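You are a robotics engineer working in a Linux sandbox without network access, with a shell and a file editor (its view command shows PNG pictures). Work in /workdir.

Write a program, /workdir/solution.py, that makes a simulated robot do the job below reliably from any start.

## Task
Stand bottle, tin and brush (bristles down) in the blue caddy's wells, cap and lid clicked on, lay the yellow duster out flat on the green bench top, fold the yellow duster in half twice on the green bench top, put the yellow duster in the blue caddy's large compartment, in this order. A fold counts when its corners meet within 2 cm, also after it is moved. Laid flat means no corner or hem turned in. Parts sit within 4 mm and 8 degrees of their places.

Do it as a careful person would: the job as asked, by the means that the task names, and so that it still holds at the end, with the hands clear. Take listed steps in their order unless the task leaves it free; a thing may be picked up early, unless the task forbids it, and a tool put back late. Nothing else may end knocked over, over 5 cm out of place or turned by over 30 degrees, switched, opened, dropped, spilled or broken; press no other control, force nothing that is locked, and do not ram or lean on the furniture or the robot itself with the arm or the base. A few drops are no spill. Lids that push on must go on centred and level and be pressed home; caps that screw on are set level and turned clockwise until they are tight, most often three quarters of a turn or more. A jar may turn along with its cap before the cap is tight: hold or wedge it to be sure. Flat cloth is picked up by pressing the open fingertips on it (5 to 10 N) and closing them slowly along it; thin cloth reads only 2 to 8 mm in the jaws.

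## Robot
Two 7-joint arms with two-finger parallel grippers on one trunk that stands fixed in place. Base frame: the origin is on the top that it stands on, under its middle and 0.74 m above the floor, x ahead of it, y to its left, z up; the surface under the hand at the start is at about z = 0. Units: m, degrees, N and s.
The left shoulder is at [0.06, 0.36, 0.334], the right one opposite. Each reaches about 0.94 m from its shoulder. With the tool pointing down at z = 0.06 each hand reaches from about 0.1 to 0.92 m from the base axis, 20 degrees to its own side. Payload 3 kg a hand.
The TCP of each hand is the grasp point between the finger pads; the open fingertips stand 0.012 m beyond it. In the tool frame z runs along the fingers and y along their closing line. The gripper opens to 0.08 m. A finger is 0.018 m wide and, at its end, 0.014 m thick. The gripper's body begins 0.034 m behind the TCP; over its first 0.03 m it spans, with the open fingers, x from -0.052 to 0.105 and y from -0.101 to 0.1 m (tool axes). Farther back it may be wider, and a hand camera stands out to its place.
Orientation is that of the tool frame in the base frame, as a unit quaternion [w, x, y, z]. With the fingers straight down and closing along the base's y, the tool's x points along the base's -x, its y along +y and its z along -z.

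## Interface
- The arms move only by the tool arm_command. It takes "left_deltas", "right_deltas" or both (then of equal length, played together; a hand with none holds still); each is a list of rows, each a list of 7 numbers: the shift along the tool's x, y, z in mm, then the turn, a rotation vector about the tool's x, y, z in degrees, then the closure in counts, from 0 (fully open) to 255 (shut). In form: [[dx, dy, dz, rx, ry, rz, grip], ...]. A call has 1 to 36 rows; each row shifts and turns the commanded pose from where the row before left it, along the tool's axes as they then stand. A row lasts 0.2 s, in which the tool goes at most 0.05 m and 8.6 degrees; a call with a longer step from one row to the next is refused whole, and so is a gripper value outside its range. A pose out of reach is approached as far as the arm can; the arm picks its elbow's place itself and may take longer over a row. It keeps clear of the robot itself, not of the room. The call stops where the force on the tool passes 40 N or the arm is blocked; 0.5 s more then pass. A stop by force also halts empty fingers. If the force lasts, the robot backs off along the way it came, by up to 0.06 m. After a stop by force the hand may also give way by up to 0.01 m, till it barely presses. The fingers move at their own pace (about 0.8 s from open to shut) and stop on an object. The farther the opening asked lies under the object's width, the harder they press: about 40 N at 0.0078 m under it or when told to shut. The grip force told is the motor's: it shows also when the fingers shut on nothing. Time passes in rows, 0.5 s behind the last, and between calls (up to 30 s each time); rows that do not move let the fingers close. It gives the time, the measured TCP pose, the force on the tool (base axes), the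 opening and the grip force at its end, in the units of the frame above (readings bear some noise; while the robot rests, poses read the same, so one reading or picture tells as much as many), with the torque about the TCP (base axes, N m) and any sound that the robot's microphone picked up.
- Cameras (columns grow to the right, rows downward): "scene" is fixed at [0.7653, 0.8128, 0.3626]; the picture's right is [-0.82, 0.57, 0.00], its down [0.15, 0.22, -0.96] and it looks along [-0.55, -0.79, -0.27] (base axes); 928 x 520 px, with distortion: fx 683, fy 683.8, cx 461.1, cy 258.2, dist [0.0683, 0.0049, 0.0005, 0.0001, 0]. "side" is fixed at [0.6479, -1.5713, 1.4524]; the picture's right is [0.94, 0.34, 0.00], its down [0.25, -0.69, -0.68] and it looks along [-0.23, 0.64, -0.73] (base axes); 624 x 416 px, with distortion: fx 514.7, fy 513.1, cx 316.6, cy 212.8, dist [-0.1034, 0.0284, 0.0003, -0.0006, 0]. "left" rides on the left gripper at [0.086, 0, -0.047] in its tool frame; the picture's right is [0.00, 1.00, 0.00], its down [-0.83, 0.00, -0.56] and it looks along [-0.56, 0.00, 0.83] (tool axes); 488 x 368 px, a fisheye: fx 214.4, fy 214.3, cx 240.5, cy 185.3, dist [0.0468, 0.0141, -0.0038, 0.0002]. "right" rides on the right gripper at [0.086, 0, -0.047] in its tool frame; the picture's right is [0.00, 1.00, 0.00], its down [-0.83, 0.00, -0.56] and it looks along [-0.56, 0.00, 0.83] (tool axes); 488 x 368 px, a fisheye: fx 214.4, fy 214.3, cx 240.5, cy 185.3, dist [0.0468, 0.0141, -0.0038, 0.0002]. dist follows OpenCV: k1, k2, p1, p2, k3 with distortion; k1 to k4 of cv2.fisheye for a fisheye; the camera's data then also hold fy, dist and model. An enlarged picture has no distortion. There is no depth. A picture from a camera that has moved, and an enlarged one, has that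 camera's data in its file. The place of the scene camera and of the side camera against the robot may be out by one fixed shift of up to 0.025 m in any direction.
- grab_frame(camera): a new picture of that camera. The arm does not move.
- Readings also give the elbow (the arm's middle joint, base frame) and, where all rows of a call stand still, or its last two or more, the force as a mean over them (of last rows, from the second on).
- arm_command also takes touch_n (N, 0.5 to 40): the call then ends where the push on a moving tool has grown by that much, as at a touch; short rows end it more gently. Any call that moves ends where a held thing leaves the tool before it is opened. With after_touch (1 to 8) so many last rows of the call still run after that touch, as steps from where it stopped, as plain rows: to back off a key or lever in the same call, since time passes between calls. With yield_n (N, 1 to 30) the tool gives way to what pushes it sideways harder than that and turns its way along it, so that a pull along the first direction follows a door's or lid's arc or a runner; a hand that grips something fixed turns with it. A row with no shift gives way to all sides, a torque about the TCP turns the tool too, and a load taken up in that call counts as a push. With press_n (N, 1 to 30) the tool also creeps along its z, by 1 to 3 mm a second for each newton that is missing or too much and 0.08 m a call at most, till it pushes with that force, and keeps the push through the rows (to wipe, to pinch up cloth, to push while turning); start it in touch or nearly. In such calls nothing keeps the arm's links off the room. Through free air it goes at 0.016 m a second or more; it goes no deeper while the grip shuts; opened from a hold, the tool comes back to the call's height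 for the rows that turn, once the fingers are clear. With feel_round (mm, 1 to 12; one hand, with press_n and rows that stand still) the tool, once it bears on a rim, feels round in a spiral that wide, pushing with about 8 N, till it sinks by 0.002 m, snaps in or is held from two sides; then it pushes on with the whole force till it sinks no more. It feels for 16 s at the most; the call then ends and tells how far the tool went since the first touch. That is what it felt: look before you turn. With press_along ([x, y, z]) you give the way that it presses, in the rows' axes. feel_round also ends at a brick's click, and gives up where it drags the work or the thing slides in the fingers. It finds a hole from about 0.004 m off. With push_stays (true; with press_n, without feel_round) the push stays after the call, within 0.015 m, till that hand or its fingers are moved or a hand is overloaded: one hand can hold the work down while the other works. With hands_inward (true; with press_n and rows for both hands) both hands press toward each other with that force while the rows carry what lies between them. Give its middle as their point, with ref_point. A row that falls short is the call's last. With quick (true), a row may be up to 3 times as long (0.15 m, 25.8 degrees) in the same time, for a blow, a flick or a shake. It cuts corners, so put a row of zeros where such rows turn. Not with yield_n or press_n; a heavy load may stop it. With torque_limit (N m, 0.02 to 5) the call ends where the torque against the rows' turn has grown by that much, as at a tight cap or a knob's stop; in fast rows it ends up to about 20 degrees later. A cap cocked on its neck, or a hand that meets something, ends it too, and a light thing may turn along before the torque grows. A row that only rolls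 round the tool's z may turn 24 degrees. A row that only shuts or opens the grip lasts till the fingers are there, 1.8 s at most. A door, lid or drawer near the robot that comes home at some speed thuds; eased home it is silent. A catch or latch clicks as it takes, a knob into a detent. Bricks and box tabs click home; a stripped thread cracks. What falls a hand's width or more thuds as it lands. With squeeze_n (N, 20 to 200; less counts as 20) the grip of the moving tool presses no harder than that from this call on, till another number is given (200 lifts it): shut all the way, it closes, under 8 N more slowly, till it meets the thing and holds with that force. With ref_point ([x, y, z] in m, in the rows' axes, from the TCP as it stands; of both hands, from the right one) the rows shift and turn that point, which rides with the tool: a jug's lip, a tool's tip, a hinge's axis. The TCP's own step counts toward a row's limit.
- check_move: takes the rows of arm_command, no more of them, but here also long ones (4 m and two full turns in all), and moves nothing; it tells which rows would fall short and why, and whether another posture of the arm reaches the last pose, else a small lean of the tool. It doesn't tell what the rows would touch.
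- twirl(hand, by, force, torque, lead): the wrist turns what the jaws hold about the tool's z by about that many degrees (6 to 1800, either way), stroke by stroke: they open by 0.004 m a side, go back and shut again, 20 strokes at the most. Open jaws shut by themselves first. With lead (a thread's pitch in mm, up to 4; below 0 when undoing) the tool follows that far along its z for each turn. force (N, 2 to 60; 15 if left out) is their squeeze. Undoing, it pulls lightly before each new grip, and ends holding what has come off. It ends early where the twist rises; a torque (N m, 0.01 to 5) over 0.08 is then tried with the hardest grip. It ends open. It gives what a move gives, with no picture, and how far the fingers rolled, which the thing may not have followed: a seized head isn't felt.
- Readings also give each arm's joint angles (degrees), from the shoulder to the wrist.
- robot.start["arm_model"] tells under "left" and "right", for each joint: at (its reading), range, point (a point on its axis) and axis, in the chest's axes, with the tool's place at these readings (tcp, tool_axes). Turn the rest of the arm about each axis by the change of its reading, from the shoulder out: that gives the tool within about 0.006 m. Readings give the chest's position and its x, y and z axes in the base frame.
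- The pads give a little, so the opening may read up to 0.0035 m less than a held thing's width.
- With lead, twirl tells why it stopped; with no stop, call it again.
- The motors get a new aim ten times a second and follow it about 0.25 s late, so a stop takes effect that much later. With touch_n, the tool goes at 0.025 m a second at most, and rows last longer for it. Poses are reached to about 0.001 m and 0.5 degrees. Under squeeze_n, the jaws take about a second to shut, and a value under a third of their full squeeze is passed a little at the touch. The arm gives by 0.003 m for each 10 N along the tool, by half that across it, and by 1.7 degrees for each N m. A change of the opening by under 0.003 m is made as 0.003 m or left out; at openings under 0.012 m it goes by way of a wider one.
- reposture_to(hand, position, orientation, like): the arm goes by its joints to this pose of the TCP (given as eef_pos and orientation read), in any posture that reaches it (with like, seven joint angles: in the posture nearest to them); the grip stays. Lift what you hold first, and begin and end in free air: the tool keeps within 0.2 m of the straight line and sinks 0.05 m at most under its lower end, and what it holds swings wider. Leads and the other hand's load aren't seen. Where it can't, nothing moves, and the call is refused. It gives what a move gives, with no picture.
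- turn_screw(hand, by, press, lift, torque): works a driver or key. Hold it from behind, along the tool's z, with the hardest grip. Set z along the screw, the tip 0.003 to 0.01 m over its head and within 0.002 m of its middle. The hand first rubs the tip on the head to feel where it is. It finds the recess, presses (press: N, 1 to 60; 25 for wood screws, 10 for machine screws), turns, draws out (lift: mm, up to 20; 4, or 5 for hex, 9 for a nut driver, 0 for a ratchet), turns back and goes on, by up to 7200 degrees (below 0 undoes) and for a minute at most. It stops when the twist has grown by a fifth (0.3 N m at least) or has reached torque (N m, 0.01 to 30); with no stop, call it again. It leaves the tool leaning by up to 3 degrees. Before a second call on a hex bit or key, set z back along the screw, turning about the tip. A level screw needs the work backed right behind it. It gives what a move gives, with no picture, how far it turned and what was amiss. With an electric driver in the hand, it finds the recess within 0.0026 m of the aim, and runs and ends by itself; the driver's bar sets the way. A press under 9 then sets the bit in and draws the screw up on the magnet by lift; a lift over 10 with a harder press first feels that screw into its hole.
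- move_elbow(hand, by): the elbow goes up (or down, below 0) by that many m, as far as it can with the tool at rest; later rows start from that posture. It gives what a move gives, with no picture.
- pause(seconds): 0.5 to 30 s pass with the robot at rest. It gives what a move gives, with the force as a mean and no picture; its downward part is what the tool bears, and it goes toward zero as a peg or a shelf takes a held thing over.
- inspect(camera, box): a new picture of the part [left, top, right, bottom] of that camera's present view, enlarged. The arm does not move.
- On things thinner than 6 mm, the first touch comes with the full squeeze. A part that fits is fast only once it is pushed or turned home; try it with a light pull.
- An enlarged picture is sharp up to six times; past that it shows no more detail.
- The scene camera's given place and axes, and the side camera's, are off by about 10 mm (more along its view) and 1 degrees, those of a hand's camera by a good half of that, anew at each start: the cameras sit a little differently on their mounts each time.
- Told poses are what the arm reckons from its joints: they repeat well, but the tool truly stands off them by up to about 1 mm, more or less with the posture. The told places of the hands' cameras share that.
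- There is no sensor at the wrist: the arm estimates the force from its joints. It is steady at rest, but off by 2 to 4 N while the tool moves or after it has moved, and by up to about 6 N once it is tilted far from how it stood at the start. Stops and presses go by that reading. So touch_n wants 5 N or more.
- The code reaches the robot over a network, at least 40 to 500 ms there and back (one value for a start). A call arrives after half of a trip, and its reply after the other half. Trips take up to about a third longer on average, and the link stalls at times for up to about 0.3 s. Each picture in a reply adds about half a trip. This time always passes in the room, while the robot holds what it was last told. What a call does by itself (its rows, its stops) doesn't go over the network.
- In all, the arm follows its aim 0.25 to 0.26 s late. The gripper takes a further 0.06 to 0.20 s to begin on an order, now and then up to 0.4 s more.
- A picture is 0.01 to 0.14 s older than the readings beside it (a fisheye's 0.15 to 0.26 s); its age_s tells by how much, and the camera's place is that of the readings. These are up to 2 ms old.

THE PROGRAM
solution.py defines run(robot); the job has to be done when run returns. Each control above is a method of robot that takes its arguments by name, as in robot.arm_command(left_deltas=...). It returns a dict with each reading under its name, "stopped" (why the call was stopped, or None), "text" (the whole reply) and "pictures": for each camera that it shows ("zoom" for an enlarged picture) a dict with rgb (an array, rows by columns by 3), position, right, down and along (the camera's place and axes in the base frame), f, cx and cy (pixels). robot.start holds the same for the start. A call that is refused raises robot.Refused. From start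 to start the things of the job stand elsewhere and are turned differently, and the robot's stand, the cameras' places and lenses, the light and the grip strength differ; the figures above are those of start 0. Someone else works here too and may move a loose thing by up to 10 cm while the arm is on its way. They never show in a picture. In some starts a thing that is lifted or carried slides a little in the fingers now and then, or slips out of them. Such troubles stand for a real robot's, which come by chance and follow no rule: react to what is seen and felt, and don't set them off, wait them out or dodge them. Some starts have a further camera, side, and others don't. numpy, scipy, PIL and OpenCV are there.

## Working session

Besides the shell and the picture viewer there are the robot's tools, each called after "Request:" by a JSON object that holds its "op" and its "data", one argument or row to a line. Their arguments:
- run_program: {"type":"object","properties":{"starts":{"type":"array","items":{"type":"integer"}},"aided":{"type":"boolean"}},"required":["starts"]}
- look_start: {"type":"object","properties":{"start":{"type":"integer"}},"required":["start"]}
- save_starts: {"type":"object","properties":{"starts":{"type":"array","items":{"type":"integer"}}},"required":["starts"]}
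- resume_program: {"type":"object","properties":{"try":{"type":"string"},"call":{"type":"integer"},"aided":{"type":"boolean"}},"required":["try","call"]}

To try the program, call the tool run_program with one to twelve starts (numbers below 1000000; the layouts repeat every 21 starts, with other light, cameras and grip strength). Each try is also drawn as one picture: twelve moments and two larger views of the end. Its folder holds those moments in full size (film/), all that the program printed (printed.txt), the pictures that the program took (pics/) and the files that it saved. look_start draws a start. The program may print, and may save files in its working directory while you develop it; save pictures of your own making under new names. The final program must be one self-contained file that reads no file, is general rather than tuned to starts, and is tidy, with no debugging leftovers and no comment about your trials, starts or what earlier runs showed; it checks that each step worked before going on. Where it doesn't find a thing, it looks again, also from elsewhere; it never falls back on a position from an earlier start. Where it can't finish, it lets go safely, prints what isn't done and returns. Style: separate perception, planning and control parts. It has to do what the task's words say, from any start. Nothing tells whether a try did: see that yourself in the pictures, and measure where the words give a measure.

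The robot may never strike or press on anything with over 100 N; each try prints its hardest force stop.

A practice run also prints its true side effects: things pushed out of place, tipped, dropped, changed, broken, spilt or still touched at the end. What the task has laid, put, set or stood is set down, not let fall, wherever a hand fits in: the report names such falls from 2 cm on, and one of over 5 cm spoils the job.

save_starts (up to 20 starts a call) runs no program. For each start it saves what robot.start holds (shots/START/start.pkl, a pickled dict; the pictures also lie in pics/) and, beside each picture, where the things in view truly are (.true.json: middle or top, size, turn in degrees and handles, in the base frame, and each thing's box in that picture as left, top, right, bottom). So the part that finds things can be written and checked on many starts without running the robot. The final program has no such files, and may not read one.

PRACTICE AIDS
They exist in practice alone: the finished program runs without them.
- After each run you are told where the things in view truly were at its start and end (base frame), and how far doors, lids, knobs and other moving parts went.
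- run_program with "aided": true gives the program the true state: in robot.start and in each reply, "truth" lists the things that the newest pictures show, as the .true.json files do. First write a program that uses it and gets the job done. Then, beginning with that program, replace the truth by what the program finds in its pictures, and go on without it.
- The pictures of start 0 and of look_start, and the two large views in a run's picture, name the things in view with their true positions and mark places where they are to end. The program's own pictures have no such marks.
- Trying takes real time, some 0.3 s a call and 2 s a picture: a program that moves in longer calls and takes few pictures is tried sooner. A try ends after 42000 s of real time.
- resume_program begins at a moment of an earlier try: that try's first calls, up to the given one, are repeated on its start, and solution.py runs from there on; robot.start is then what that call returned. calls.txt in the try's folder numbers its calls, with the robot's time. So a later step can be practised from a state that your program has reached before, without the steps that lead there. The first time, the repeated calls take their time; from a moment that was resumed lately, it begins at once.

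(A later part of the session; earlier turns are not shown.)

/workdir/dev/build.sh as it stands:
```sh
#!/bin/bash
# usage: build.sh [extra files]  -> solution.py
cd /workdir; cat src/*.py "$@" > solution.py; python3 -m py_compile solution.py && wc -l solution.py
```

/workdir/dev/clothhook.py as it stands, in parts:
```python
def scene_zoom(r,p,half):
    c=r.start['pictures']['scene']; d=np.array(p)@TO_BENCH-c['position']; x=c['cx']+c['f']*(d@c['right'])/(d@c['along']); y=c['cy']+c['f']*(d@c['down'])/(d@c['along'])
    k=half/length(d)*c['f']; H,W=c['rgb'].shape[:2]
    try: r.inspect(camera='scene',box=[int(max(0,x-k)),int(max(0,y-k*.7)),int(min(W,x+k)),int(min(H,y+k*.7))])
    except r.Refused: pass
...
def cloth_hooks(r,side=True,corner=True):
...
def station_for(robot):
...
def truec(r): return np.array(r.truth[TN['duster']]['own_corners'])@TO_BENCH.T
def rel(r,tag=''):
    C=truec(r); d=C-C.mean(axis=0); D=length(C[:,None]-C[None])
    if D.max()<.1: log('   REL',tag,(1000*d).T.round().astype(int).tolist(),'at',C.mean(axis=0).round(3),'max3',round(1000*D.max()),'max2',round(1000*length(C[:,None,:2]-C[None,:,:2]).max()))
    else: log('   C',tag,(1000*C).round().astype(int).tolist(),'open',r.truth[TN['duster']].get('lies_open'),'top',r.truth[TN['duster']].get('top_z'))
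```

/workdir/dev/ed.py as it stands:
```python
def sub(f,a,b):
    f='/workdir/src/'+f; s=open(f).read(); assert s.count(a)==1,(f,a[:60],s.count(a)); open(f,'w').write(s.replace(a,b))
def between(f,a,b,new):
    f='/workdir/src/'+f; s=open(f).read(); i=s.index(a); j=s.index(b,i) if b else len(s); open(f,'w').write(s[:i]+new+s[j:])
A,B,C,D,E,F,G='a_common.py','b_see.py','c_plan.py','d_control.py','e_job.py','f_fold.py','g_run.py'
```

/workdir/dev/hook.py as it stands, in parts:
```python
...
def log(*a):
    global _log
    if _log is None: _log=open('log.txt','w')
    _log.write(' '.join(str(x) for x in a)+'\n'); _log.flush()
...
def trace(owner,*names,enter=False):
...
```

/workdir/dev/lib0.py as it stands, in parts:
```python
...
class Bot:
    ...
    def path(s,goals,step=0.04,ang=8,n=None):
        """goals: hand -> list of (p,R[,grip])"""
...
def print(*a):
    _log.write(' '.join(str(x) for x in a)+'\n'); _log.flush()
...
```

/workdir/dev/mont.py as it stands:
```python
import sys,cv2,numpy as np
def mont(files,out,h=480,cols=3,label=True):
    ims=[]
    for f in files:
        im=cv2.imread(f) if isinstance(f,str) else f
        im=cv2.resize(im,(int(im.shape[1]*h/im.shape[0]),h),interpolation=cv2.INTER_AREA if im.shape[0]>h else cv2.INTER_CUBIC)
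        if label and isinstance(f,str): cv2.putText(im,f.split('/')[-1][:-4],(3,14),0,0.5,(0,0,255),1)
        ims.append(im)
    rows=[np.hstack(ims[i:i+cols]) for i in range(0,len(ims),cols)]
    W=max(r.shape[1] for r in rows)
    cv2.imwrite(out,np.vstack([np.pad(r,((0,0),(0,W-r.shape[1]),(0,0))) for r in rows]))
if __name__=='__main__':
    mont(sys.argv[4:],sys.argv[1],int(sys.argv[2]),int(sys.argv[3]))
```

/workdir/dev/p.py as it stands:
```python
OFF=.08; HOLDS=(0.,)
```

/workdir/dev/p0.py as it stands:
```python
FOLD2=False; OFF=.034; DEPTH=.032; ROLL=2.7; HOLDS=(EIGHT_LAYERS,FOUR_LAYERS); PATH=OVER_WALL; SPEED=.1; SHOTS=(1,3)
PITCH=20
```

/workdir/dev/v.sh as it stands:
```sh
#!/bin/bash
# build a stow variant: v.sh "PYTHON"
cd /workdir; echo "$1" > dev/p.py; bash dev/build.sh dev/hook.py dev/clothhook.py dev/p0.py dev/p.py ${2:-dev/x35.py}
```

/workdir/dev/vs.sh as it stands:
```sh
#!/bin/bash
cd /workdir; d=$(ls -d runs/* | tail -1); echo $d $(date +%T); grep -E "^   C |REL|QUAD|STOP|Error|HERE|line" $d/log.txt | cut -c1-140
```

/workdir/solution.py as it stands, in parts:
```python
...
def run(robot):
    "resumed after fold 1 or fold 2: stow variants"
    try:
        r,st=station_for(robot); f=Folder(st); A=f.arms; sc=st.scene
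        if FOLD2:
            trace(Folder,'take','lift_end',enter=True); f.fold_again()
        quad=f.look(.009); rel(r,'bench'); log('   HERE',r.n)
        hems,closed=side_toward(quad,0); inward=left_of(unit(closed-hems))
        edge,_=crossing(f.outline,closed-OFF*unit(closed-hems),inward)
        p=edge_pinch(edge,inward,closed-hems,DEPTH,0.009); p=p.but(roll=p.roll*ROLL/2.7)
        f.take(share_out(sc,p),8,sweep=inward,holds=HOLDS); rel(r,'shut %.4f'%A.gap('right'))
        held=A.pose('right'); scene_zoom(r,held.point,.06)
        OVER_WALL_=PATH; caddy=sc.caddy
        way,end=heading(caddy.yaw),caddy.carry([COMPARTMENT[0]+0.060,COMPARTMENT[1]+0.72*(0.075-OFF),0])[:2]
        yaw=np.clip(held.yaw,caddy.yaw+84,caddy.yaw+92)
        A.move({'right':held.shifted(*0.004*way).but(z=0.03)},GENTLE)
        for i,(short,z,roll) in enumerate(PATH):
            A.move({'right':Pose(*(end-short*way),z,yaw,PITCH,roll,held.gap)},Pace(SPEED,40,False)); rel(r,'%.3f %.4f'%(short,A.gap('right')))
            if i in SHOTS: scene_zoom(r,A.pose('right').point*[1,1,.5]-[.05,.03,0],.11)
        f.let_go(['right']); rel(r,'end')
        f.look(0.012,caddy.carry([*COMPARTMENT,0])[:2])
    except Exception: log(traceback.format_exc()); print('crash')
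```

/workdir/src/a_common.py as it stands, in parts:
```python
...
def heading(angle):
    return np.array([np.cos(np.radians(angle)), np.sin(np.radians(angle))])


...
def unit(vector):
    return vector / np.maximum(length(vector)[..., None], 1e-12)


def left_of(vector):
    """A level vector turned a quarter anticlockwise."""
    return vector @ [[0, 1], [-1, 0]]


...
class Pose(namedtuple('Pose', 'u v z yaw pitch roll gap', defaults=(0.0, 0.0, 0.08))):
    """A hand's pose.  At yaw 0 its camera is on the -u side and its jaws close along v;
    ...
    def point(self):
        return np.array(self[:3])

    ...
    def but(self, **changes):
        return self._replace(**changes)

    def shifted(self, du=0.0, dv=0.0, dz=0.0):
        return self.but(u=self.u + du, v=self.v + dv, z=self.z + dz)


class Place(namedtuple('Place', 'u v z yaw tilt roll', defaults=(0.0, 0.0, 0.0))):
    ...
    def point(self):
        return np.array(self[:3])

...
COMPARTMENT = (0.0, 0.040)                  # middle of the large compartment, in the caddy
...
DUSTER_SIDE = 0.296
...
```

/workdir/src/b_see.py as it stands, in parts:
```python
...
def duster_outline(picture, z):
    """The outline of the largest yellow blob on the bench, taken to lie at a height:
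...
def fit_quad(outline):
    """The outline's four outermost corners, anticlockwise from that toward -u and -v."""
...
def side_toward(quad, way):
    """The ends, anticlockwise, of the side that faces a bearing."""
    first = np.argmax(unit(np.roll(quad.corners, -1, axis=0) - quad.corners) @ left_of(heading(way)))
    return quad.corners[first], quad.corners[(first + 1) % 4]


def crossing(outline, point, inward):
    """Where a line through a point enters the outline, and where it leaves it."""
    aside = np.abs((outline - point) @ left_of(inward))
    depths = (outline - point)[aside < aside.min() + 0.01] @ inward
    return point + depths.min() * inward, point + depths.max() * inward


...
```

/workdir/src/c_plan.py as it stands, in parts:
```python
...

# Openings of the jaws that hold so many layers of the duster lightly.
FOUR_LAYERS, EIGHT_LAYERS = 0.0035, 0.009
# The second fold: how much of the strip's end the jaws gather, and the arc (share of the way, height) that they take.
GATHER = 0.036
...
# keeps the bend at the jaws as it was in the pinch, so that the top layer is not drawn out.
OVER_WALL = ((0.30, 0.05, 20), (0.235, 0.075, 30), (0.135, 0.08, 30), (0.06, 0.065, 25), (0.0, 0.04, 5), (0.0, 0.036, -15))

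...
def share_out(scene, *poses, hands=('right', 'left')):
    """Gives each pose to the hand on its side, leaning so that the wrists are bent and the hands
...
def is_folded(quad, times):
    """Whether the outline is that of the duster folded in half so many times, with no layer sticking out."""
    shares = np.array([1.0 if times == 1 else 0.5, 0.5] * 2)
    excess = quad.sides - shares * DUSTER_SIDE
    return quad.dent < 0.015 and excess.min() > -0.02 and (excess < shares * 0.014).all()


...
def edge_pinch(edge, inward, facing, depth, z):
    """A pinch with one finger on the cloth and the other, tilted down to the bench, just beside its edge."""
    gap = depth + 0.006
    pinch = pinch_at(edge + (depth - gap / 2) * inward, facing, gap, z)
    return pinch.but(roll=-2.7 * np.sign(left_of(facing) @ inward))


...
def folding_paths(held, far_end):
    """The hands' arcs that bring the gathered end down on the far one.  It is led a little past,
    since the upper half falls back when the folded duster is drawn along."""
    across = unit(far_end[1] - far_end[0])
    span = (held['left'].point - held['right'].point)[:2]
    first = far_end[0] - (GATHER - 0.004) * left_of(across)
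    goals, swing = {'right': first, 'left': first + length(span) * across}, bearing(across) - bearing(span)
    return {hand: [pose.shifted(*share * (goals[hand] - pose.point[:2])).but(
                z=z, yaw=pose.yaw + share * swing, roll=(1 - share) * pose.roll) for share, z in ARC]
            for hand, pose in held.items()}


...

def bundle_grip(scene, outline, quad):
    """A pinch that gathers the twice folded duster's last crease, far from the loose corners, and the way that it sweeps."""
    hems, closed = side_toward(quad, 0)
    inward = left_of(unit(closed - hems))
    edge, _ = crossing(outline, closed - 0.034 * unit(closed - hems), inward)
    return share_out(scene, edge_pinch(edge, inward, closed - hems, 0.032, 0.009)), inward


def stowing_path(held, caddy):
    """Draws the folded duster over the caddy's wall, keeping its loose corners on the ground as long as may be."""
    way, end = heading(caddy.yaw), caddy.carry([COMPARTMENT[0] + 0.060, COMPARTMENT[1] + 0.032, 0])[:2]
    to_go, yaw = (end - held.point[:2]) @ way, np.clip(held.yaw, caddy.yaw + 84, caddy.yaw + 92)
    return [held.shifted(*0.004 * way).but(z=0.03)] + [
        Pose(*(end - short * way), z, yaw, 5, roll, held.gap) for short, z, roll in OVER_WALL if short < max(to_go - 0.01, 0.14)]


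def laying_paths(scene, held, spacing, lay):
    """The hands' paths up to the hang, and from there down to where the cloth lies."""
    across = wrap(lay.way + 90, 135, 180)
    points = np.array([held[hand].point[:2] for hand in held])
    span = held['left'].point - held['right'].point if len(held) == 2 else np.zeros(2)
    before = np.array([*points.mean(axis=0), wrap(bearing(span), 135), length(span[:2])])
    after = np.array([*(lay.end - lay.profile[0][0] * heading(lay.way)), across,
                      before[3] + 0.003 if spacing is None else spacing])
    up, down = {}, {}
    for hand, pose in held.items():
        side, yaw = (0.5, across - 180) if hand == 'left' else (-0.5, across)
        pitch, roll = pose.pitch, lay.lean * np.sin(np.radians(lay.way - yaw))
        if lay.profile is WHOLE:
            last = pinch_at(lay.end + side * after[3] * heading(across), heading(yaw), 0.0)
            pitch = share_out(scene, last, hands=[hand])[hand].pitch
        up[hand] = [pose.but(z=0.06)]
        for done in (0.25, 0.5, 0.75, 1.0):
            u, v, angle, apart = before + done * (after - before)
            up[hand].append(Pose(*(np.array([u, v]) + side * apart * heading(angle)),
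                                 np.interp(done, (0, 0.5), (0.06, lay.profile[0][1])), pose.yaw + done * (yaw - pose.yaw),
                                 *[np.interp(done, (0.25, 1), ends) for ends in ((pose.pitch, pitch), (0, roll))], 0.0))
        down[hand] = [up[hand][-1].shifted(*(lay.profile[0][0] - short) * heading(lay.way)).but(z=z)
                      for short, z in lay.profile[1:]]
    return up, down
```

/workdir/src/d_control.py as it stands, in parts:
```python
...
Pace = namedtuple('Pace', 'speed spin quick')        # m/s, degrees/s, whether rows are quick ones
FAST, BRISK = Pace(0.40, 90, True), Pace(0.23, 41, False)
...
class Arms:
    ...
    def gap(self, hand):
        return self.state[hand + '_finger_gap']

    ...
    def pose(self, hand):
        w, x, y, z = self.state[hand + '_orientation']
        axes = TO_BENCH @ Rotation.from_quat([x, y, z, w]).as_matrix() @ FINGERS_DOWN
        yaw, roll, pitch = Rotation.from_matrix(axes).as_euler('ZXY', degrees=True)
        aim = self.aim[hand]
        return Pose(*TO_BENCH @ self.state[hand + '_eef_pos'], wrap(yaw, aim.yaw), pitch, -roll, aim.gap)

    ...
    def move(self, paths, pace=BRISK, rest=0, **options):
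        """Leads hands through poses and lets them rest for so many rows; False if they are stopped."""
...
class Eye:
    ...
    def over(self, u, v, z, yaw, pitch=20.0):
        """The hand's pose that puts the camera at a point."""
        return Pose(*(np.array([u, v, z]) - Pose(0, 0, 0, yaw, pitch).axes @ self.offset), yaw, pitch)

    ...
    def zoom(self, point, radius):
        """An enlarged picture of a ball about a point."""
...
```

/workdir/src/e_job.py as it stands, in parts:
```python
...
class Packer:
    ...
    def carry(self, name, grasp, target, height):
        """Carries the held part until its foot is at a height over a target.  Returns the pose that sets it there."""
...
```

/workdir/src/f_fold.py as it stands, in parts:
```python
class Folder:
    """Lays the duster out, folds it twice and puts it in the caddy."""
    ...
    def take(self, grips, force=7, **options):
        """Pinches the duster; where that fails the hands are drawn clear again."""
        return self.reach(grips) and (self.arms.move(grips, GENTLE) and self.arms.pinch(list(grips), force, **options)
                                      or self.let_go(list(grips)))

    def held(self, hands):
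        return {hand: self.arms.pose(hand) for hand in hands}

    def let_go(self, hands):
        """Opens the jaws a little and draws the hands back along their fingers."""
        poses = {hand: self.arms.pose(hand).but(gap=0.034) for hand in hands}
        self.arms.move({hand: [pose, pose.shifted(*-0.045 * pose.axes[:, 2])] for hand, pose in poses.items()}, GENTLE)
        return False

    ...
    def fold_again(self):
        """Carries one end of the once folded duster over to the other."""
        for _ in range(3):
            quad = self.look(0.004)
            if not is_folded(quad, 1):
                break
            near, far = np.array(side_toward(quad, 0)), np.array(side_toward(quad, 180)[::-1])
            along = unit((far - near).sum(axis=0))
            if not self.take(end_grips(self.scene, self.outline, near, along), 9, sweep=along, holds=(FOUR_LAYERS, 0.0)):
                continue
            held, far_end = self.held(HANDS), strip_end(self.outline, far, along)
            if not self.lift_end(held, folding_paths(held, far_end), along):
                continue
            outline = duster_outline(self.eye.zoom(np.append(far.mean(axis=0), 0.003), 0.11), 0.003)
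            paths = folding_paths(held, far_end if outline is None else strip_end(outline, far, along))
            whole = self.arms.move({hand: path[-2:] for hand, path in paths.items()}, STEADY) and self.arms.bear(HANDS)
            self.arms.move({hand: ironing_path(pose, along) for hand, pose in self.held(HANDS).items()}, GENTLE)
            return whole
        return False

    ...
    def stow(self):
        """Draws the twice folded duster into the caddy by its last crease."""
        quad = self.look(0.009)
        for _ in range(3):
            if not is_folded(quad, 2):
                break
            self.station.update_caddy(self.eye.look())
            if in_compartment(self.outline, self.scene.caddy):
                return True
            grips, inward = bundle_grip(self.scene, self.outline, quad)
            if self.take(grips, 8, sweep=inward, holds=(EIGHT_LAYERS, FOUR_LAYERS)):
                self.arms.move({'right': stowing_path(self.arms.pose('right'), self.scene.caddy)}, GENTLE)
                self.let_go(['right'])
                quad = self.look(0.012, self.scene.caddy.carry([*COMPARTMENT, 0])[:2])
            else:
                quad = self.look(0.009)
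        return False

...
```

Request:
{"op": "resume_program", "data": {
  "try": "080_start4",
  "call": 240,
  "aided": true
}}

```text
start 4: the program ran to its end; ended at 398 s after 22 calls; force stops 0; side effects: none; picture: runs/081_start4/film.png
truly, at the start (base frame, m): spray bottle middle [0.025, 0.18, 0.051], turned 133.0 degrees; polish tin middle [0.111, 0.212, 0.025], turned 133.0 degrees; grille brush middle [0.219, 0.311, 0.025], turned 133.0 degrees; teal cap middle [0.081, 0.135, 0.02], turned 133.0 degrees; red lid middle [0.17, 0.267, 0.014], turned 133.0 degrees; yellow duster middle [0.354, -0.015, 0.019], its own corners [[0.332, -0.123, 0.001], [0.287, -0.022, 0.001], [0.302, -0.011, 0.013], [0.46, -0.025, 0.001]], 25% lying open; green bench top top [0.248, -0.177, 0.0], turned 135.0 degrees; blue caddy's large compartment top [0.636, -0.24, 0.004], turned 135.0 degrees; blue caddy middle [0.608, -0.269, 0.013], turned 135.0 degrees
truly, at the end (base frame, m): spray bottle middle [0.59, -0.396, 0.047], turned 137.0 degrees; polish tin middle [0.546, -0.352, 0.021], turned 2.0 degrees; grille brush middle [0.491, -0.299, 0.021], turned 136.0 degrees; teal cap middle [0.59, -0.396, 0.084], turned 147.0 degrees; red lid middle [0.546, -0.352, 0.037], turned 11.0 degrees; yellow duster middle [0.629, -0.259, 0.008], its own corners [[0.541, -0.284, 0.012], [0.529, -0.275, 0.014], [0.53, -0.269, 0.007], [0.533, -0.279, 0.007]], 26% lying open; green bench top top [0.248, -0.177, 0.0], turned 135.0 degrees; blue caddy's large compartment top [0.637, -0.241, 0.004], turned 135.0 degrees; blue caddy middle [0.609, -0.27, 0.013], turned 135.0 degrees; care kit board middle [0.134, 0.233, 0.004], turned 133.0 degrees
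```

```bash
cd /workdir; bash dev/vs.sh; python3 dev/mont.py my/m.png 400 4 $(ls runs/081*/pics/*zoom.png | tail -4)
```

```text
runs/081_start4 13:59:11
   REL bench [[5, -3, -7, 6], [-2, -3, 7, -1], [2, 1, -3, -2]] at [0.169 0.232 0.005] max3 16 max2 16
   HERE 3
   REL shut 0.0051 [[7, -4, -8, 5], [-2, -3, 6, -1], [2, 1, -3, -2]] at [0.167 0.234 0.005] max3 17 max2 17
   REL 0.300 0.0037 [[9, -5, -8, 4], [-2, -3, 6, -1], [2, 1, -3, -2]] at [0.276 0.195 0.005] max3 20 max2 19
   REL 0.235 0.0037 [[9, -4, -9, 4], [-2, -3, 6, -1], [3, 2, -2, -2]] at [0.366 0.187 0.004] max3 20 max2 19
   REL 0.135 0.0037 [[9, -5, -9, 5], [-1, -2, 5, -1], [4, 2, -3, -2]] at [0.463 0.185 0.004] max3 20 max2 19
   REL 0.060 0.0037 [[10, -4, -7, 1], [0, -3, 4, -1], [2, 2, -2, -2]] at [0.533 0.186 0.009] max3 18 max2 17
   REL 0.000 0.0037 [[11, -4, -8, 1], [0, -3, 4, -1], [3, 3, -2, -2]] at [0.575 0.182 0.01 ] max3 20 max2 19
   REL 0.000 0.0037 [[11, -4, -8, 1], [0, -2, 3, -2], [2, 4, -3, -4]] at [0.573 0.181 0.01 ] max3 19 max2 19
   REL end [[11, -4, -8, 1], [0, -2, 3, -2], [2, 4, -3, -3]] at [0.573 0.181 0.01 ] max3 19 max2 19
```

View /workdir/my/m.png

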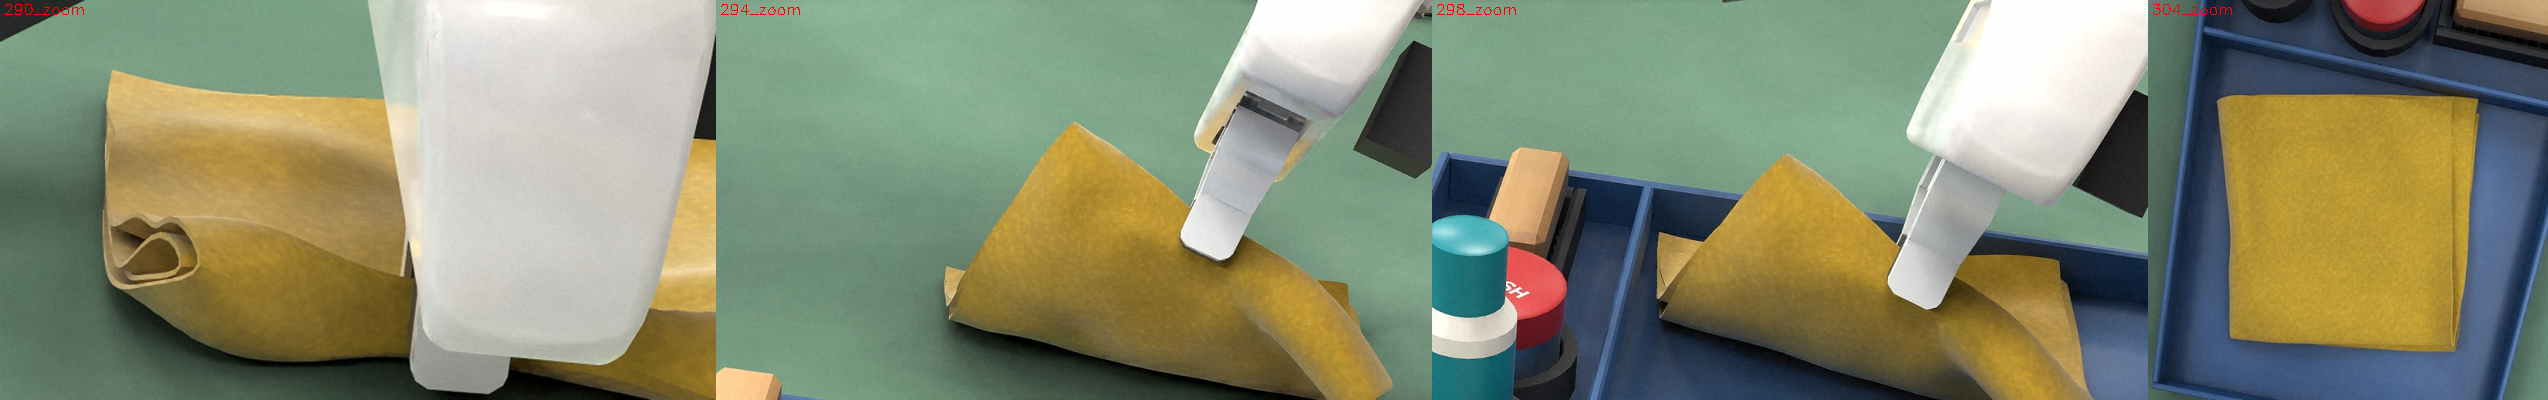

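```bash
cd /workdir; python3 - <<'EOF'
import sys; sys.path.insert(0,'dev')
from ed import *
between(C,"def bundle_grip","def laying_paths",'''def bundle_grip(scene, outline, quad):
    """A pinch that turns up the twice folded duster's last crease, and the way that it sweeps.  It is
    near the hems, so that the loose corners trail straight behind it and can't lag."""
    hems, closed = side_toward(quad, 0)
    inward = left_of(unit(closed - hems))
    edge, _ = crossing(outline, hems + 0.033 * unit(closed - hems), inward)
    return share_out(scene, edge_pinch(edge, inward, closed - hems, 0.032, 0.009)), inward


def stowing_path(held, caddy):
    """Draws the folded duster over the caddy's wall, with the hand's camera turned away from the bottle."""
    way, end = heading(caddy.yaw), caddy.carry([COMPARTMENT[0] + 0.060, COMPARTMENT[1] - 0.023, 0])[:2]
    to_go = (end - held.point[:2]) @ way
    return [held.shifted(*0.004 * way).but(z=0.03)] + [
        Pose(*(end - short * way), z, caddy.yaw + 79, 3, roll, held.gap)
        for short, z, roll in OVER_WALL if short < max(to_go - 0.01, 0.14)]


''')
sub(C,"(0.0, 0.04, 5), (0.0, 0.036, -15))","(0.0, 0.04, 5), (0.0, 0.034, -5))")
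sub(C,"""# Openings of the jaws that hold so many layers of the duster lightly.
FOUR_LAYERS, EIGHT_LAYERS = 0.0035, 0.009
""","""FOUR_LAYERS = 0.0035                        # the opening of the jaws that holds so many layers lightly
""")
sub(C,"first = far_end[0] - (GATHER - 0.004) * left_of(across)","first = far_end[0] - (GATHER - 0.007) * left_of(across)")
sub(C,"""    excess = quad.sides - shares * DUSTER_SIDE
    return quad.dent < 0.015 and excess.min() > -0.02 and (excess < shares * 0.014).all()""","""    excess = quad.sides - shares * DUSTER_SIDE
    return quad.dent < 0.015 and excess.min() > -0.02 and (excess < (0.014, 0.007) * 2).all()""")
sub(F,"self.take(grips, 8, sweep=inward, holds=(EIGHT_LAYERS, FOUR_LAYERS))","self.take(grips, 10, sweep=inward)")
EOF
cat > dev/x36.py <<'EOF'
def run(robot):
    "resumed after fold 2: the program's own stow"
    try:
        r,st=station_for(robot); cloth_hooks(r,False,False); f=Folder(st); f.stow()
    except Exception: log(traceback.format_exc()); print('crash')
EOF
bash dev/v.sh "" dev/x36.py
```

```text
1727 solution.py
```

Request:
{"op": "resume_program", "data": {
  "try": "081_start4",
  "call": 240,
  "aided": true
}}

```text
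start 4: the program crashed; ended at 374 s after 0 calls; force stops 0; side effects: none; picture: runs/082_start4/film.png
truly, at the start (base frame, m): spray bottle middle [0.025, 0.18, 0.051], turned 133.0 degrees; polish tin middle [0.111, 0.212, 0.025], turned 133.0 degrees; grille brush middle [0.219, 0.311, 0.025], turned 133.0 degrees; teal cap middle [0.081, 0.135, 0.02], turned 133.0 degrees; red lid middle [0.17, 0.267, 0.014], turned 133.0 degrees; yellow duster middle [0.354, -0.015, 0.019], its own corners [[0.332, -0.123, 0.001], [0.287, -0.022, 0.001], [0.302, -0.011, 0.013], [0.46, -0.025, 0.001]], 25% lying open; green bench top top [0.248, -0.177, 0.0], turned 135.0 degrees; blue caddy's large compartment top [0.636, -0.24, 0.004], turned 135.0 degrees; blue caddy middle [0.608, -0.269, 0.013], turned 135.0 degrees
truly, at the end (base frame, m): spray bottle middle [0.59, -0.396, 0.047], turned 137.0 degrees; polish tin middle [0.546, -0.352, 0.021], turned 2.0 degrees; grille brush middle [0.491, -0.299, 0.021], turned 136.0 degrees; teal cap middle [0.59, -0.396, 0.084], turned 147.0 degrees; red lid middle [0.546, -0.352, 0.037], turned 11.0 degrees; yellow duster middle [0.38, 0.049, 0.004], its own corners [[0.285, 0.04, 0.007], [0.279, 0.045, 0.006], [0.283, 0.055, 0.002], [0.287, 0.04, 0.003]], 27% lying open; green bench top top [0.248, -0.177, 0.0], turned 135.0 degrees; blue caddy's large compartment top [0.637, -0.241, 0.004], turned 135.0 degrees; care kit board middle [0.134, 0.233, 0.004], turned 133.0 degrees
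Traceback (most recent call last):
  File "solution.py", line 1720, in <module>
    FOLD2=False; OFF=.034; DEPTH=.032; ROLL=2.7; HOLDS=(EIGHT_LAYERS,FOUR_LAYERS); PATH=OVER_WALL; SPEED=.1; SHOTS=(1,3)
                                                        ^^^^^^^^^^^^
NameError: name 'EIGHT_LAYERS' is not defined
```

```bash
cd /workdir; bash dev/vs.sh; grep -E "T duster| r \[" runs/082*/log.txt | tail -14 | cut -c1-130; python3 dev/mont.py my/m.png 400 4 $(ls runs/082*/pics/*zoom.png | tail -2)
```

```text
runs/082_start4 14:02:00grep: runs/082_start4/log.txt: No such file or directory
grep: runs/082*/log.txt: No such file or directory
ls: cannot access 'runs/082*/pics/*zoom.png': No such file or directory
Traceback (most recent call last):
  File "/workdir/dev/mont.py", line 13, in <module>
    mont(sys.argv[4:],sys.argv[1],int(sys.argv[2]),int(sys.argv[3]))
    ~~~~^^^^^^^^^^^^^^^^^^^^^^^^^^^^^^^^^^^^^^^^^^^^^^^^^^^^^^^^^^^^
  File "/workdir/dev/mont.py", line 10, in mont
    W=max(r.shape[1] for r in rows)
ValueError: max() iterable argument is empty
```

View /workdir/my/m.png

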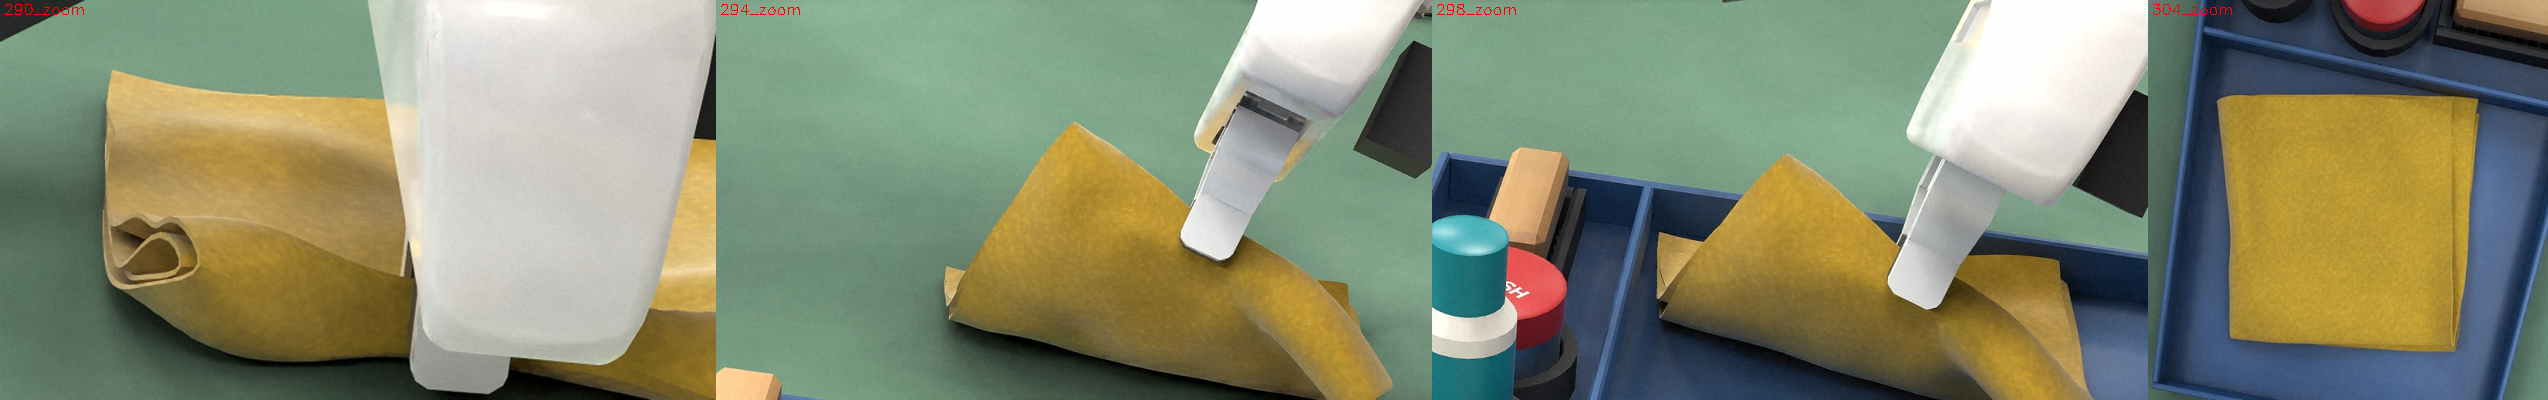

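```bash
cd /workdir; sed -i 's/HOLDS=(EIGHT_LAYERS,FOUR_LAYERS)/HOLDS=(0.,)/' dev/p0.py; bash dev/v.sh "" dev/x36.py; python3 -c "import runpy; runpy.run_path('solution.py')"
```

```text
1727 solution.py
```

Request:
{"op": "resume_program", "data": {
  "try": "081_start4",
  "call": 240,
  "aided": true
}}

```text
start 4: the program ran to its end; ended at 396 s after 15 calls; force stops 0; side effects: none; picture: runs/083_start4/film.png
truly, at the start (base frame, m): spray bottle middle [0.025, 0.18, 0.051], turned 133.0 degrees; polish tin middle [0.111, 0.212, 0.025], turned 133.0 degrees; grille brush middle [0.219, 0.311, 0.025], turned 133.0 degrees; teal cap middle [0.081, 0.135, 0.02], turned 133.0 degrees; red lid middle [0.17, 0.267, 0.014], turned 133.0 degrees; yellow duster middle [0.354, -0.015, 0.019], its own corners [[0.332, -0.123, 0.001], [0.287, -0.022, 0.001], [0.302, -0.011, 0.013], [0.46, -0.025, 0.001]], 25% lying open; green bench top top [0.248, -0.177, 0.0], turned 135.0 degrees; blue caddy's large compartment top [0.636, -0.24, 0.004], turned 135.0 degrees; blue caddy middle [0.608, -0.269, 0.013], turned 135.0 degrees
truly, at the end (base frame, m): spray bottle middle [0.59, -0.396, 0.047], turned 137.0 degrees; polish tin middle [0.546, -0.352, 0.021], turned 2.0 degrees; grille brush middle [0.491, -0.299, 0.021], turned 136.0 degrees; teal cap middle [0.59, -0.396, 0.084], turned 147.0 degrees; red lid middle [0.546, -0.352, 0.037], turned 11.0 degrees; yellow duster middle [0.629, -0.231, 0.008], its own corners [[0.547, -0.274, 0.006], [0.526, -0.233, 0.01], [0.528, -0.227, 0.006], [0.533, -0.24, 0.007]], 28% lying open; green bench top top [0.248, -0.177, 0.0], turned 135.0 degrees; blue caddy's large compartment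 top [0.637, -0.241, 0.004], turned 135.0 degrees; blue caddy middle [0.609, -0.27, 0.013], turned 135.0 degrees; care kit board middle [0.134, 0.233, 0.004], turned 133.0 degrees
```

```bash
cd /workdir; bash dev/vs.sh; grep -E "T duster| r \[" runs/083*/log.txt | tail -14 | cut -c1-130; python3 dev/mont.py my/m.png 400 4 $(ls runs/083*/pics/*zoom.png | tail -2)
```

```text
runs/083_start4 14:05:58
   REL  [[5, -3, -7, 6], [-2, -3, 7, -1], [2, 1, -3, -2]] at [0.169 0.232 0.005] max3 16 max2 16
   QUAD [[0.166, 0.228], [0.315, 0.236], [0.302, 0.384], [0.157, 0.371]] sides [150. 148. 146. 143.] dent 3 skew -2
   REL  [[31, -13, -16, -3], [-12, 2, 8, 2], [-1, 3, -1, 0]] at [0.549 0.205 0.007] max3 51 max2 51
   QUAD [[0.537, 0.207], [0.699, 0.226], [0.669, 0.363], [0.528, 0.35]] sides [163. 141. 142. 143.] dent 18 skew -7
      T duster [[0.173, 0.23, 0.007], [0.165, 0.229, 0.006], [0.161, 0.239, 0.002], [0.175, 0.231, 0.003]] open 0.27 0.017
  #1 t375.5 w15 r [0.2753 0.3065 0.327 ] [132.5  20.1   0. ] F [-0.  2. -0.] gap 0.0801 gf 0 q [ 53   5  -1 111 -12  81 -32]
  #5 t378.6 w27 r [0.3021 0.2689 0.06  ] [95.3  0.3 -2.8] F [ 1.  0. -0.] gap 0.0378 gf 0 q [ 51  21  -5 140  13  21 -17]
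  #7 t379.9 w33 r [0.302  0.2678 0.0209] [95.2 -0.2 -2.4] F [-0.  1.  0.] gap 0.0378 gf 0 q [ 49  27  -3 138  15  15 -18]
  #8 t382.1 w52 r [0.2915 0.2687 0.0161] [95.2 -0.6 -2.4] F [ 3. -1.  8.] gap 0.0165 gf 4 q [ 50  28  -3 138  15  14 -17]
      T duster [[0.175, 0.228, 0.007], [0.167, 0.228, 0.005], [0.163, 0.237, 0.002], [0.176, 0.23, 0.002]] open 0.25 0.016
  #9 t383.5 w67 r [0.2861 0.268  0.0165] [95.  -0.6 -2.7] F [ 2. -1.  7.] gap 0.0022 gf 20 q [ 50  28  -2 138  16  14 -17]
      T duster [[0.176, 0.224, 0.007], [0.165, 0.225, 0.006], [0.161, 0.233, 0.002], [0.175, 0.227, 0.002]] open 0.25 0.017
  #10 t390.2 w124 r [0.679  0.2571 0.0316] [79.6  3.6 -4.6] F [-0.  1.  1.] gap 0.0022 gf 20 q [ 13  39  -8 109  12  38 -38]
      T duster [[0.581, 0.194, 0.006], [0.537, 0.207, 0.01], [0.534, 0.213, 0.006], [0.547, 0.207, 0.007]] open 0.28 0.032
  #11 t392.3 w137 r [0.6824 0.2592 0.0766] [79.7  3.1 -4.8] F [ 1. -1. -3.] gap 0.0343 gf 0 q [ 13  34  -8 109  11  42 -37]
      T duster [[0.581, 0.193, 0.006], [0.537, 0.207, 0.01], [0.534, 0.213, 0.006], [0.547, 0.207, 0.007]] open 0.28 0.026
  #12 t394.6 w142 r [0.6055 0.344  0.3267] [101.4  20.2  -0. ] F [ 1. -0. -1.] gap 0.0794 gf 0 q [ 27  27  -9  80  -8  89 -37]
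  #13 t395.6 w145 swing r [0.6056 0.343  0.3267] [101.9  20.1   0.1] F [-1. -0. -0.] gap 0.0794 gf 0 q [ 30  27 -14  81  -6  88 -3
```

View /workdir/my/m.png

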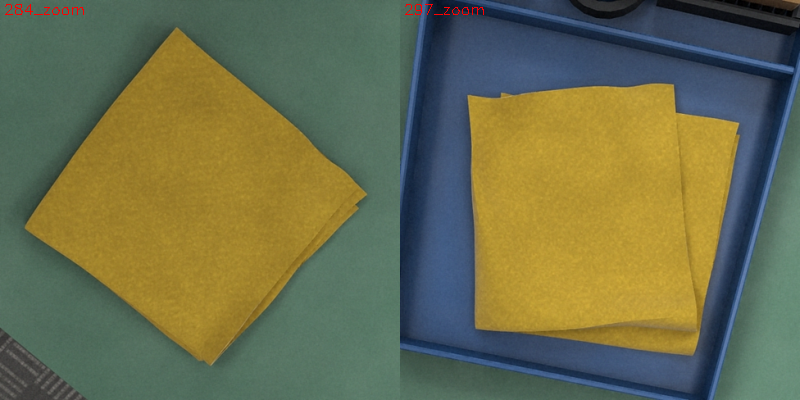

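```bash
cd /workdir
cat > dev/x35.py <<'EOF'
def run(robot):
    "resumed after fold 1 or fold 2: stow variants"
    try:
        r,st=station_for(robot); f=Folder(st); A=f.arms; sc=st.scene
        if FOLD2:
            trace(Folder,'take','lift_end',enter=True); f.fold_again()
        f.outline=duster_outline(f.eye.zoom(np.append(truec(r).mean(axis=0)[:2]+.072,.009),.12),.009); quad=fit_quad(f.outline); rel(r,'bench'); log('   HERE',r.n)
        hems,closed=side_toward(quad,0); inward=left_of(unit(closed-hems))
        edge,_=crossing(f.outline,closed-OFF*unit(closed-hems),inward)
        p=edge_pinch(edge,inward,closed-hems,DEPTH,0.009); p=p.but(roll=p.roll*ROLL/2.7)
        f.take(share_out(sc,p),8,sweep=inward,holds=HOLDS); rel(r,'shut %.4f'%A.gap('right'))
        held=A.pose('right'); scene_zoom(r,held.point-[0,.02,0],.05)
        path=stowing_path(held,sc.caddy); path=path[:1]+[p.shifted(.016-DEPTH/2,.72*(.115-OFF)) for p in path[1:]]
        A.move({'right':path[:3]},Pace(SPEED,40,False)); rel(r,'%.4f'%A.gap('right'))
        scene_zoom(r,A.pose('right').point*[1,1,.5]-[.03,.0,0],.1)
        A.move({'right':path[3:]},Pace(SPEED,40,False)); rel(r,'%.4f'%A.gap('right'))
        f.let_go(['right']); rel(r,'end')
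        A.move({'right':f.eye.over(.62,.28,.3,100)},FAST,rest=2); f.eye.zoom(np.array([.62,.28,.01]),.12)
    except Exception: log(traceback.format_exc()); print('crash')
EOF
bash dev/v.sh "OFF=.115; DEPTH=.05"
```

```text
1741 solution.py
```

Request:
{"op": "resume_program", "data": {
  "try": "083_start4",
  "call": 240,
  "aided": true
}}

```text
start 4: the program ran to its end; ended at 393 s after 13 calls; force stops 0; side effects: none; picture: runs/084_start4/film.png
truly, at the start (base frame, m): spray bottle middle [0.025, 0.18, 0.051], turned 133.0 degrees; polish tin middle [0.111, 0.212, 0.025], turned 133.0 degrees; grille brush middle [0.219, 0.311, 0.025], turned 133.0 degrees; teal cap middle [0.081, 0.135, 0.02], turned 133.0 degrees; red lid middle [0.17, 0.267, 0.014], turned 133.0 degrees; yellow duster middle [0.354, -0.015, 0.019], its own corners [[0.332, -0.123, 0.001], [0.287, -0.022, 0.001], [0.302, -0.011, 0.013], [0.46, -0.025, 0.001]], 25% lying open; green bench top top [0.248, -0.177, 0.0], turned 135.0 degrees; blue caddy's large compartment top [0.636, -0.24, 0.004], turned 135.0 degrees; blue caddy middle [0.608, -0.269, 0.013], turned 135.0 degrees
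truly, at the end (base frame, m): spray bottle middle [0.59, -0.396, 0.047], turned 137.0 degrees; polish tin middle [0.546, -0.352, 0.021], turned 2.0 degrees; grille brush middle [0.491, -0.299, 0.021], turned 136.0 degrees; teal cap middle [0.59, -0.396, 0.084], turned 147.0 degrees; red lid middle [0.546, -0.352, 0.037], turned 11.0 degrees; yellow duster middle [0.643, -0.238, 0.008], its own corners [[0.556, -0.268, 0.009], [0.546, -0.257, 0.01], [0.542, -0.234, 0.008], [0.544, -0.24, 0.007]], 27% lying open; green bench top top [0.248, -0.177, 0.0], turned 135.0 degrees; blue caddy's large compartment top [0.637, -0.241, 0.004], turned 135.0 degrees; blue caddy middle [0.609, -0.27, 0.013], turned 135.0 degrees; care kit board middle [0.134, 0.233, 0.004], turned 133.0 degrees
```

```bash
cd /workdir; bash dev/vs.sh; grep -E " r \[" runs/084*/log.txt | sed -n 2,5p | cut -c1-100; python3 dev/mont.py my/m.png 400 4 $(ls runs/084*/pics/*zoom.png | tail -3)
```

```text
runs/084_start4 14:10:39
   REL bench [[5, -3, -7, 6], [-2, -3, 7, -1], [2, 1, -3, -2]] at [0.169 0.232 0.005] max3 16 max2 16
   HERE 1
     STOP stopped in row 9 (right hand): the held thing left the tool; the commanded pose is now the measured 
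   REL shut 0.0066 [[10, -5, -9, 4], [-5, -2, 8, -1], [3, 2, -2, -2]] at [0.159 0.235 0.004] max3 23 max2 22
   REL 0.0035 [[18, 2, -15, -5], [-5, -4, 7, 3], [1, 2, -1, -1]] at [0.365 0.207 0.004] max3 35 max2 35
   REL 0.0035 [[21, 4, -15, -10], [-6, -5, 7, 5], [0, 1, -1, -2]] at [0.565 0.21  0.008] max3 38 max2 38
   REL end [[19, 4, -15, -9], [-7, -6, 8, 5], [0, 1, -1, -2]] at [0.563 0.21  0.008] max3 37 max2 37
  #4 t377.8 w20 r [0.294  0.2673 0.0207] [95.4  0.3 -2.7] F [-1. -0.  0.] gap 0.0561 gf 0 q [ 50  27
  #5 t380.5 w40 r [0.2767 0.2675 0.0169] [95.6 -0.2 -2.5] F [1. 0. 2.] gap 0.0147 gf 0 q [ 52  28  -
  #6 t381.8 w52 r [0.2715 0.2667 0.019 ] [95.6 -0.3 -2.3] F [ 3. -2.  5.] gap 0.0066 gf 17 q [ 52  2
  #8 t385.1 w88 r [0.4357 0.2553 0.0728] [79.6  3.2 29.5] F [-2.  0. -3.] gap 0.0035 gf 20 q [ 83  3
```

View /workdir/my/m.png

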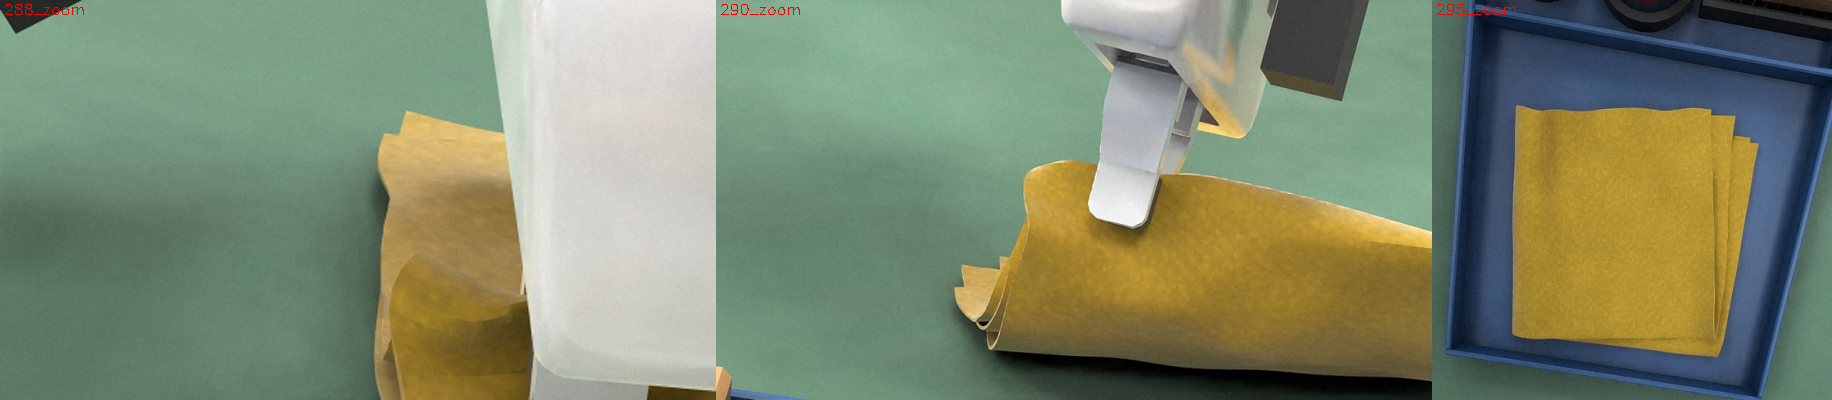

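```bash
cd /workdir
python3 - <<'EOF'
import sys; sys.path.insert(0,'dev')
from ed import *
old=open('src_bak_072/c_plan.py').read()
between(C,"def bundle_grip","def laying_paths",'''def bundle_grip(scene, outline, quad):
    """A pinch that gathers the twice folded duster's last crease, far from the loose corners, and the way that it sweeps."""
    hems, closed = side_toward(quad, 0)
    inward = left_of(unit(closed - hems))
    edge, _ = crossing(outline, closed - 0.034 * unit(closed - hems), inward)
    return share_out(scene, edge_pinch(edge, inward, closed - hems, 0.032, 0.009)), inward


def stowing_path(held, caddy):
    """Draws the folded duster over the caddy's wall, keeping its loose corners on the ground as long as may be."""
    way, end = heading(caddy.yaw), caddy.carry([COMPARTMENT[0] + 0.060, COMPARTMENT[1] + 0.032, 0])[:2]
    to_go, yaw = (end - held.point[:2]) @ way, np.clip(held.yaw, caddy.yaw + 84, caddy.yaw + 92)
    return [held.shifted(*0.004 * way).but(z=0.03)] + [
        Pose(*(end - short * way), z, yaw, 5, roll, held.gap) for short, z, roll in OVER_WALL if short < max(to_go - 0.01, 0.14)]


''')
sub(C,"""FOUR_LAYERS = 0.0035                        # the opening of the jaws that holds so many layers lightly
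""","""# Openings of the jaws that hold so many layers of the duster lightly.
FOUR_LAYERS, EIGHT_LAYERS = 0.0035, 0.009
""")
sub(F,"self.take(grips, 10, sweep=inward)","self.take(grips, 8, sweep=inward, holds=(EIGHT_LAYERS, FOUR_LAYERS))")
s=open('dev/x35.py').read()
i=s.index("        path=stowing_path"); j=s.index("        f.let_go")
s=s[:i]+'''        path=[held.shifted(.004).but(z=.03)]+[Pose(*p,held.gap) for p in PATH]
        for a,b in SPLIT:
            A.move({'right':path[a:b]},Pace(SPEED,40,False)); rel(r,'%.4f'%A.gap('right'))
            if b<len(path): scene_zoom(r,A.pose('right').point*[1,1,.5]-[.03,.03,0],.12)
'''+s[j:]
s=s.replace("; scene_zoom(r,held.point-[0,.02,0],.05)","")
open('dev/x35.py','w').write(s)
EOF
sed -i 's/HOLDS=(0.,)/HOLDS=(.009,.0035)/' dev/p0.py
bash dev/v.sh "SPLIT=((0,3),(3,5),(5,9)); PATH=[(.35,.34,.09,94,0,15),(.44,.31,.14,94,0,15),(.545,.29,.145,94,0,15),(.60,.30,.125,94,0,15),(.645,.31,.08,94,0,15),(.68,.318,.04,94,3,5),(.68,.318,.034,94,3,-5)]"
```

```text
1740 solution.py
```

Request:
{"op": "resume_program", "data": {
  "try": "084_start4",
  "call": 240,
  "aided": true
}}

```text
start 4: the program ran to its end; ended at 394 s after 14 calls; force stops 0; side effects: none; picture: runs/085_start4/film.png
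truly, at the start (base frame, m): spray bottle middle [0.025, 0.18, 0.051], turned 133.0 degrees; polish tin middle [0.111, 0.212, 0.025], turned 133.0 degrees; grille brush middle [0.219, 0.311, 0.025], turned 133.0 degrees; teal cap middle [0.081, 0.135, 0.02], turned 133.0 degrees; red lid middle [0.17, 0.267, 0.014], turned 133.0 degrees; yellow duster middle [0.354, -0.015, 0.019], its own corners [[0.332, -0.123, 0.001], [0.287, -0.022, 0.001], [0.302, -0.011, 0.013], [0.46, -0.025, 0.001]], 25% lying open; green bench top top [0.248, -0.177, 0.0], turned 135.0 degrees; blue caddy's large compartment top [0.636, -0.24, 0.004], turned 135.0 degrees; blue caddy middle [0.608, -0.269, 0.013], turned 135.0 degrees
truly, at the end (base frame, m): spray bottle middle [0.59, -0.396, 0.047], turned 137.0 degrees; polish tin middle [0.546, -0.352, 0.021], turned 2.0 degrees; grille brush middle [0.491, -0.299, 0.021], turned 136.0 degrees; teal cap middle [0.59, -0.396, 0.084], turned 147.0 degrees; red lid middle [0.546, -0.352, 0.037], turned 11.0 degrees; yellow duster middle [0.642, -0.229, 0.009], its own corners [[0.552, -0.23, 0.009], [0.54, -0.2, 0.009], [0.546, -0.195, 0.005], [0.551, -0.216, 0.005]], 28% lying open; green bench top top [0.248, -0.177, 0.0], turned 135.0 degrees; blue caddy's large compartment top [0.637, -0.241, 0.004], turned 135.0 degrees; blue caddy middle [0.609, -0.27, 0.013], turned 135.0 degrees; care kit board middle [0.134, 0.233, 0.004], turned 133.0 degrees
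```

```bash
cd /workdir; bash dev/vs.sh; python3 dev/mont.py my/m.png 400 4 $(ls runs/085*/pics/*zoom.png | tail -3)
```

```text
runs/085_start4 14:15:15
   REL bench [[5, -3, -7, 6], [-2, -3, 7, -1], [2, 1, -3, -2]] at [0.169 0.232 0.005] max3 16 max2 16
   HERE 1
   REL shut 0.0128 [[5, -3, -7, 6], [-2, -3, 6, -1], [3, 1, -2, -2]] at [0.171 0.233 0.004] max3 15 max2 15
   REL 0.0123 [[9, -7, -8, 6], [-8, 0, 9, 0], [1, 1, -2, -2]] at [0.392 0.246 0.003] max3 24 max2 24
   REL 0.0123 [[19, -12, -13, 7], [-8, 0, 8, 0], [2, 2, -2, -2]] at [0.541 0.237 0.007] max3 36 max2 36
   REL 0.0123 [[18, -12, -12, 7], [-11, 2, 10, -2], [2, 2, -2, -2]] at [0.535 0.238 0.007] max3 37 max2 36
   REL end [[17, -12, -12, 7], [-11, 2, 10, -1], [2, 2, -2, -2]] at [0.536 0.238 0.007] max3 36 max2 36
```

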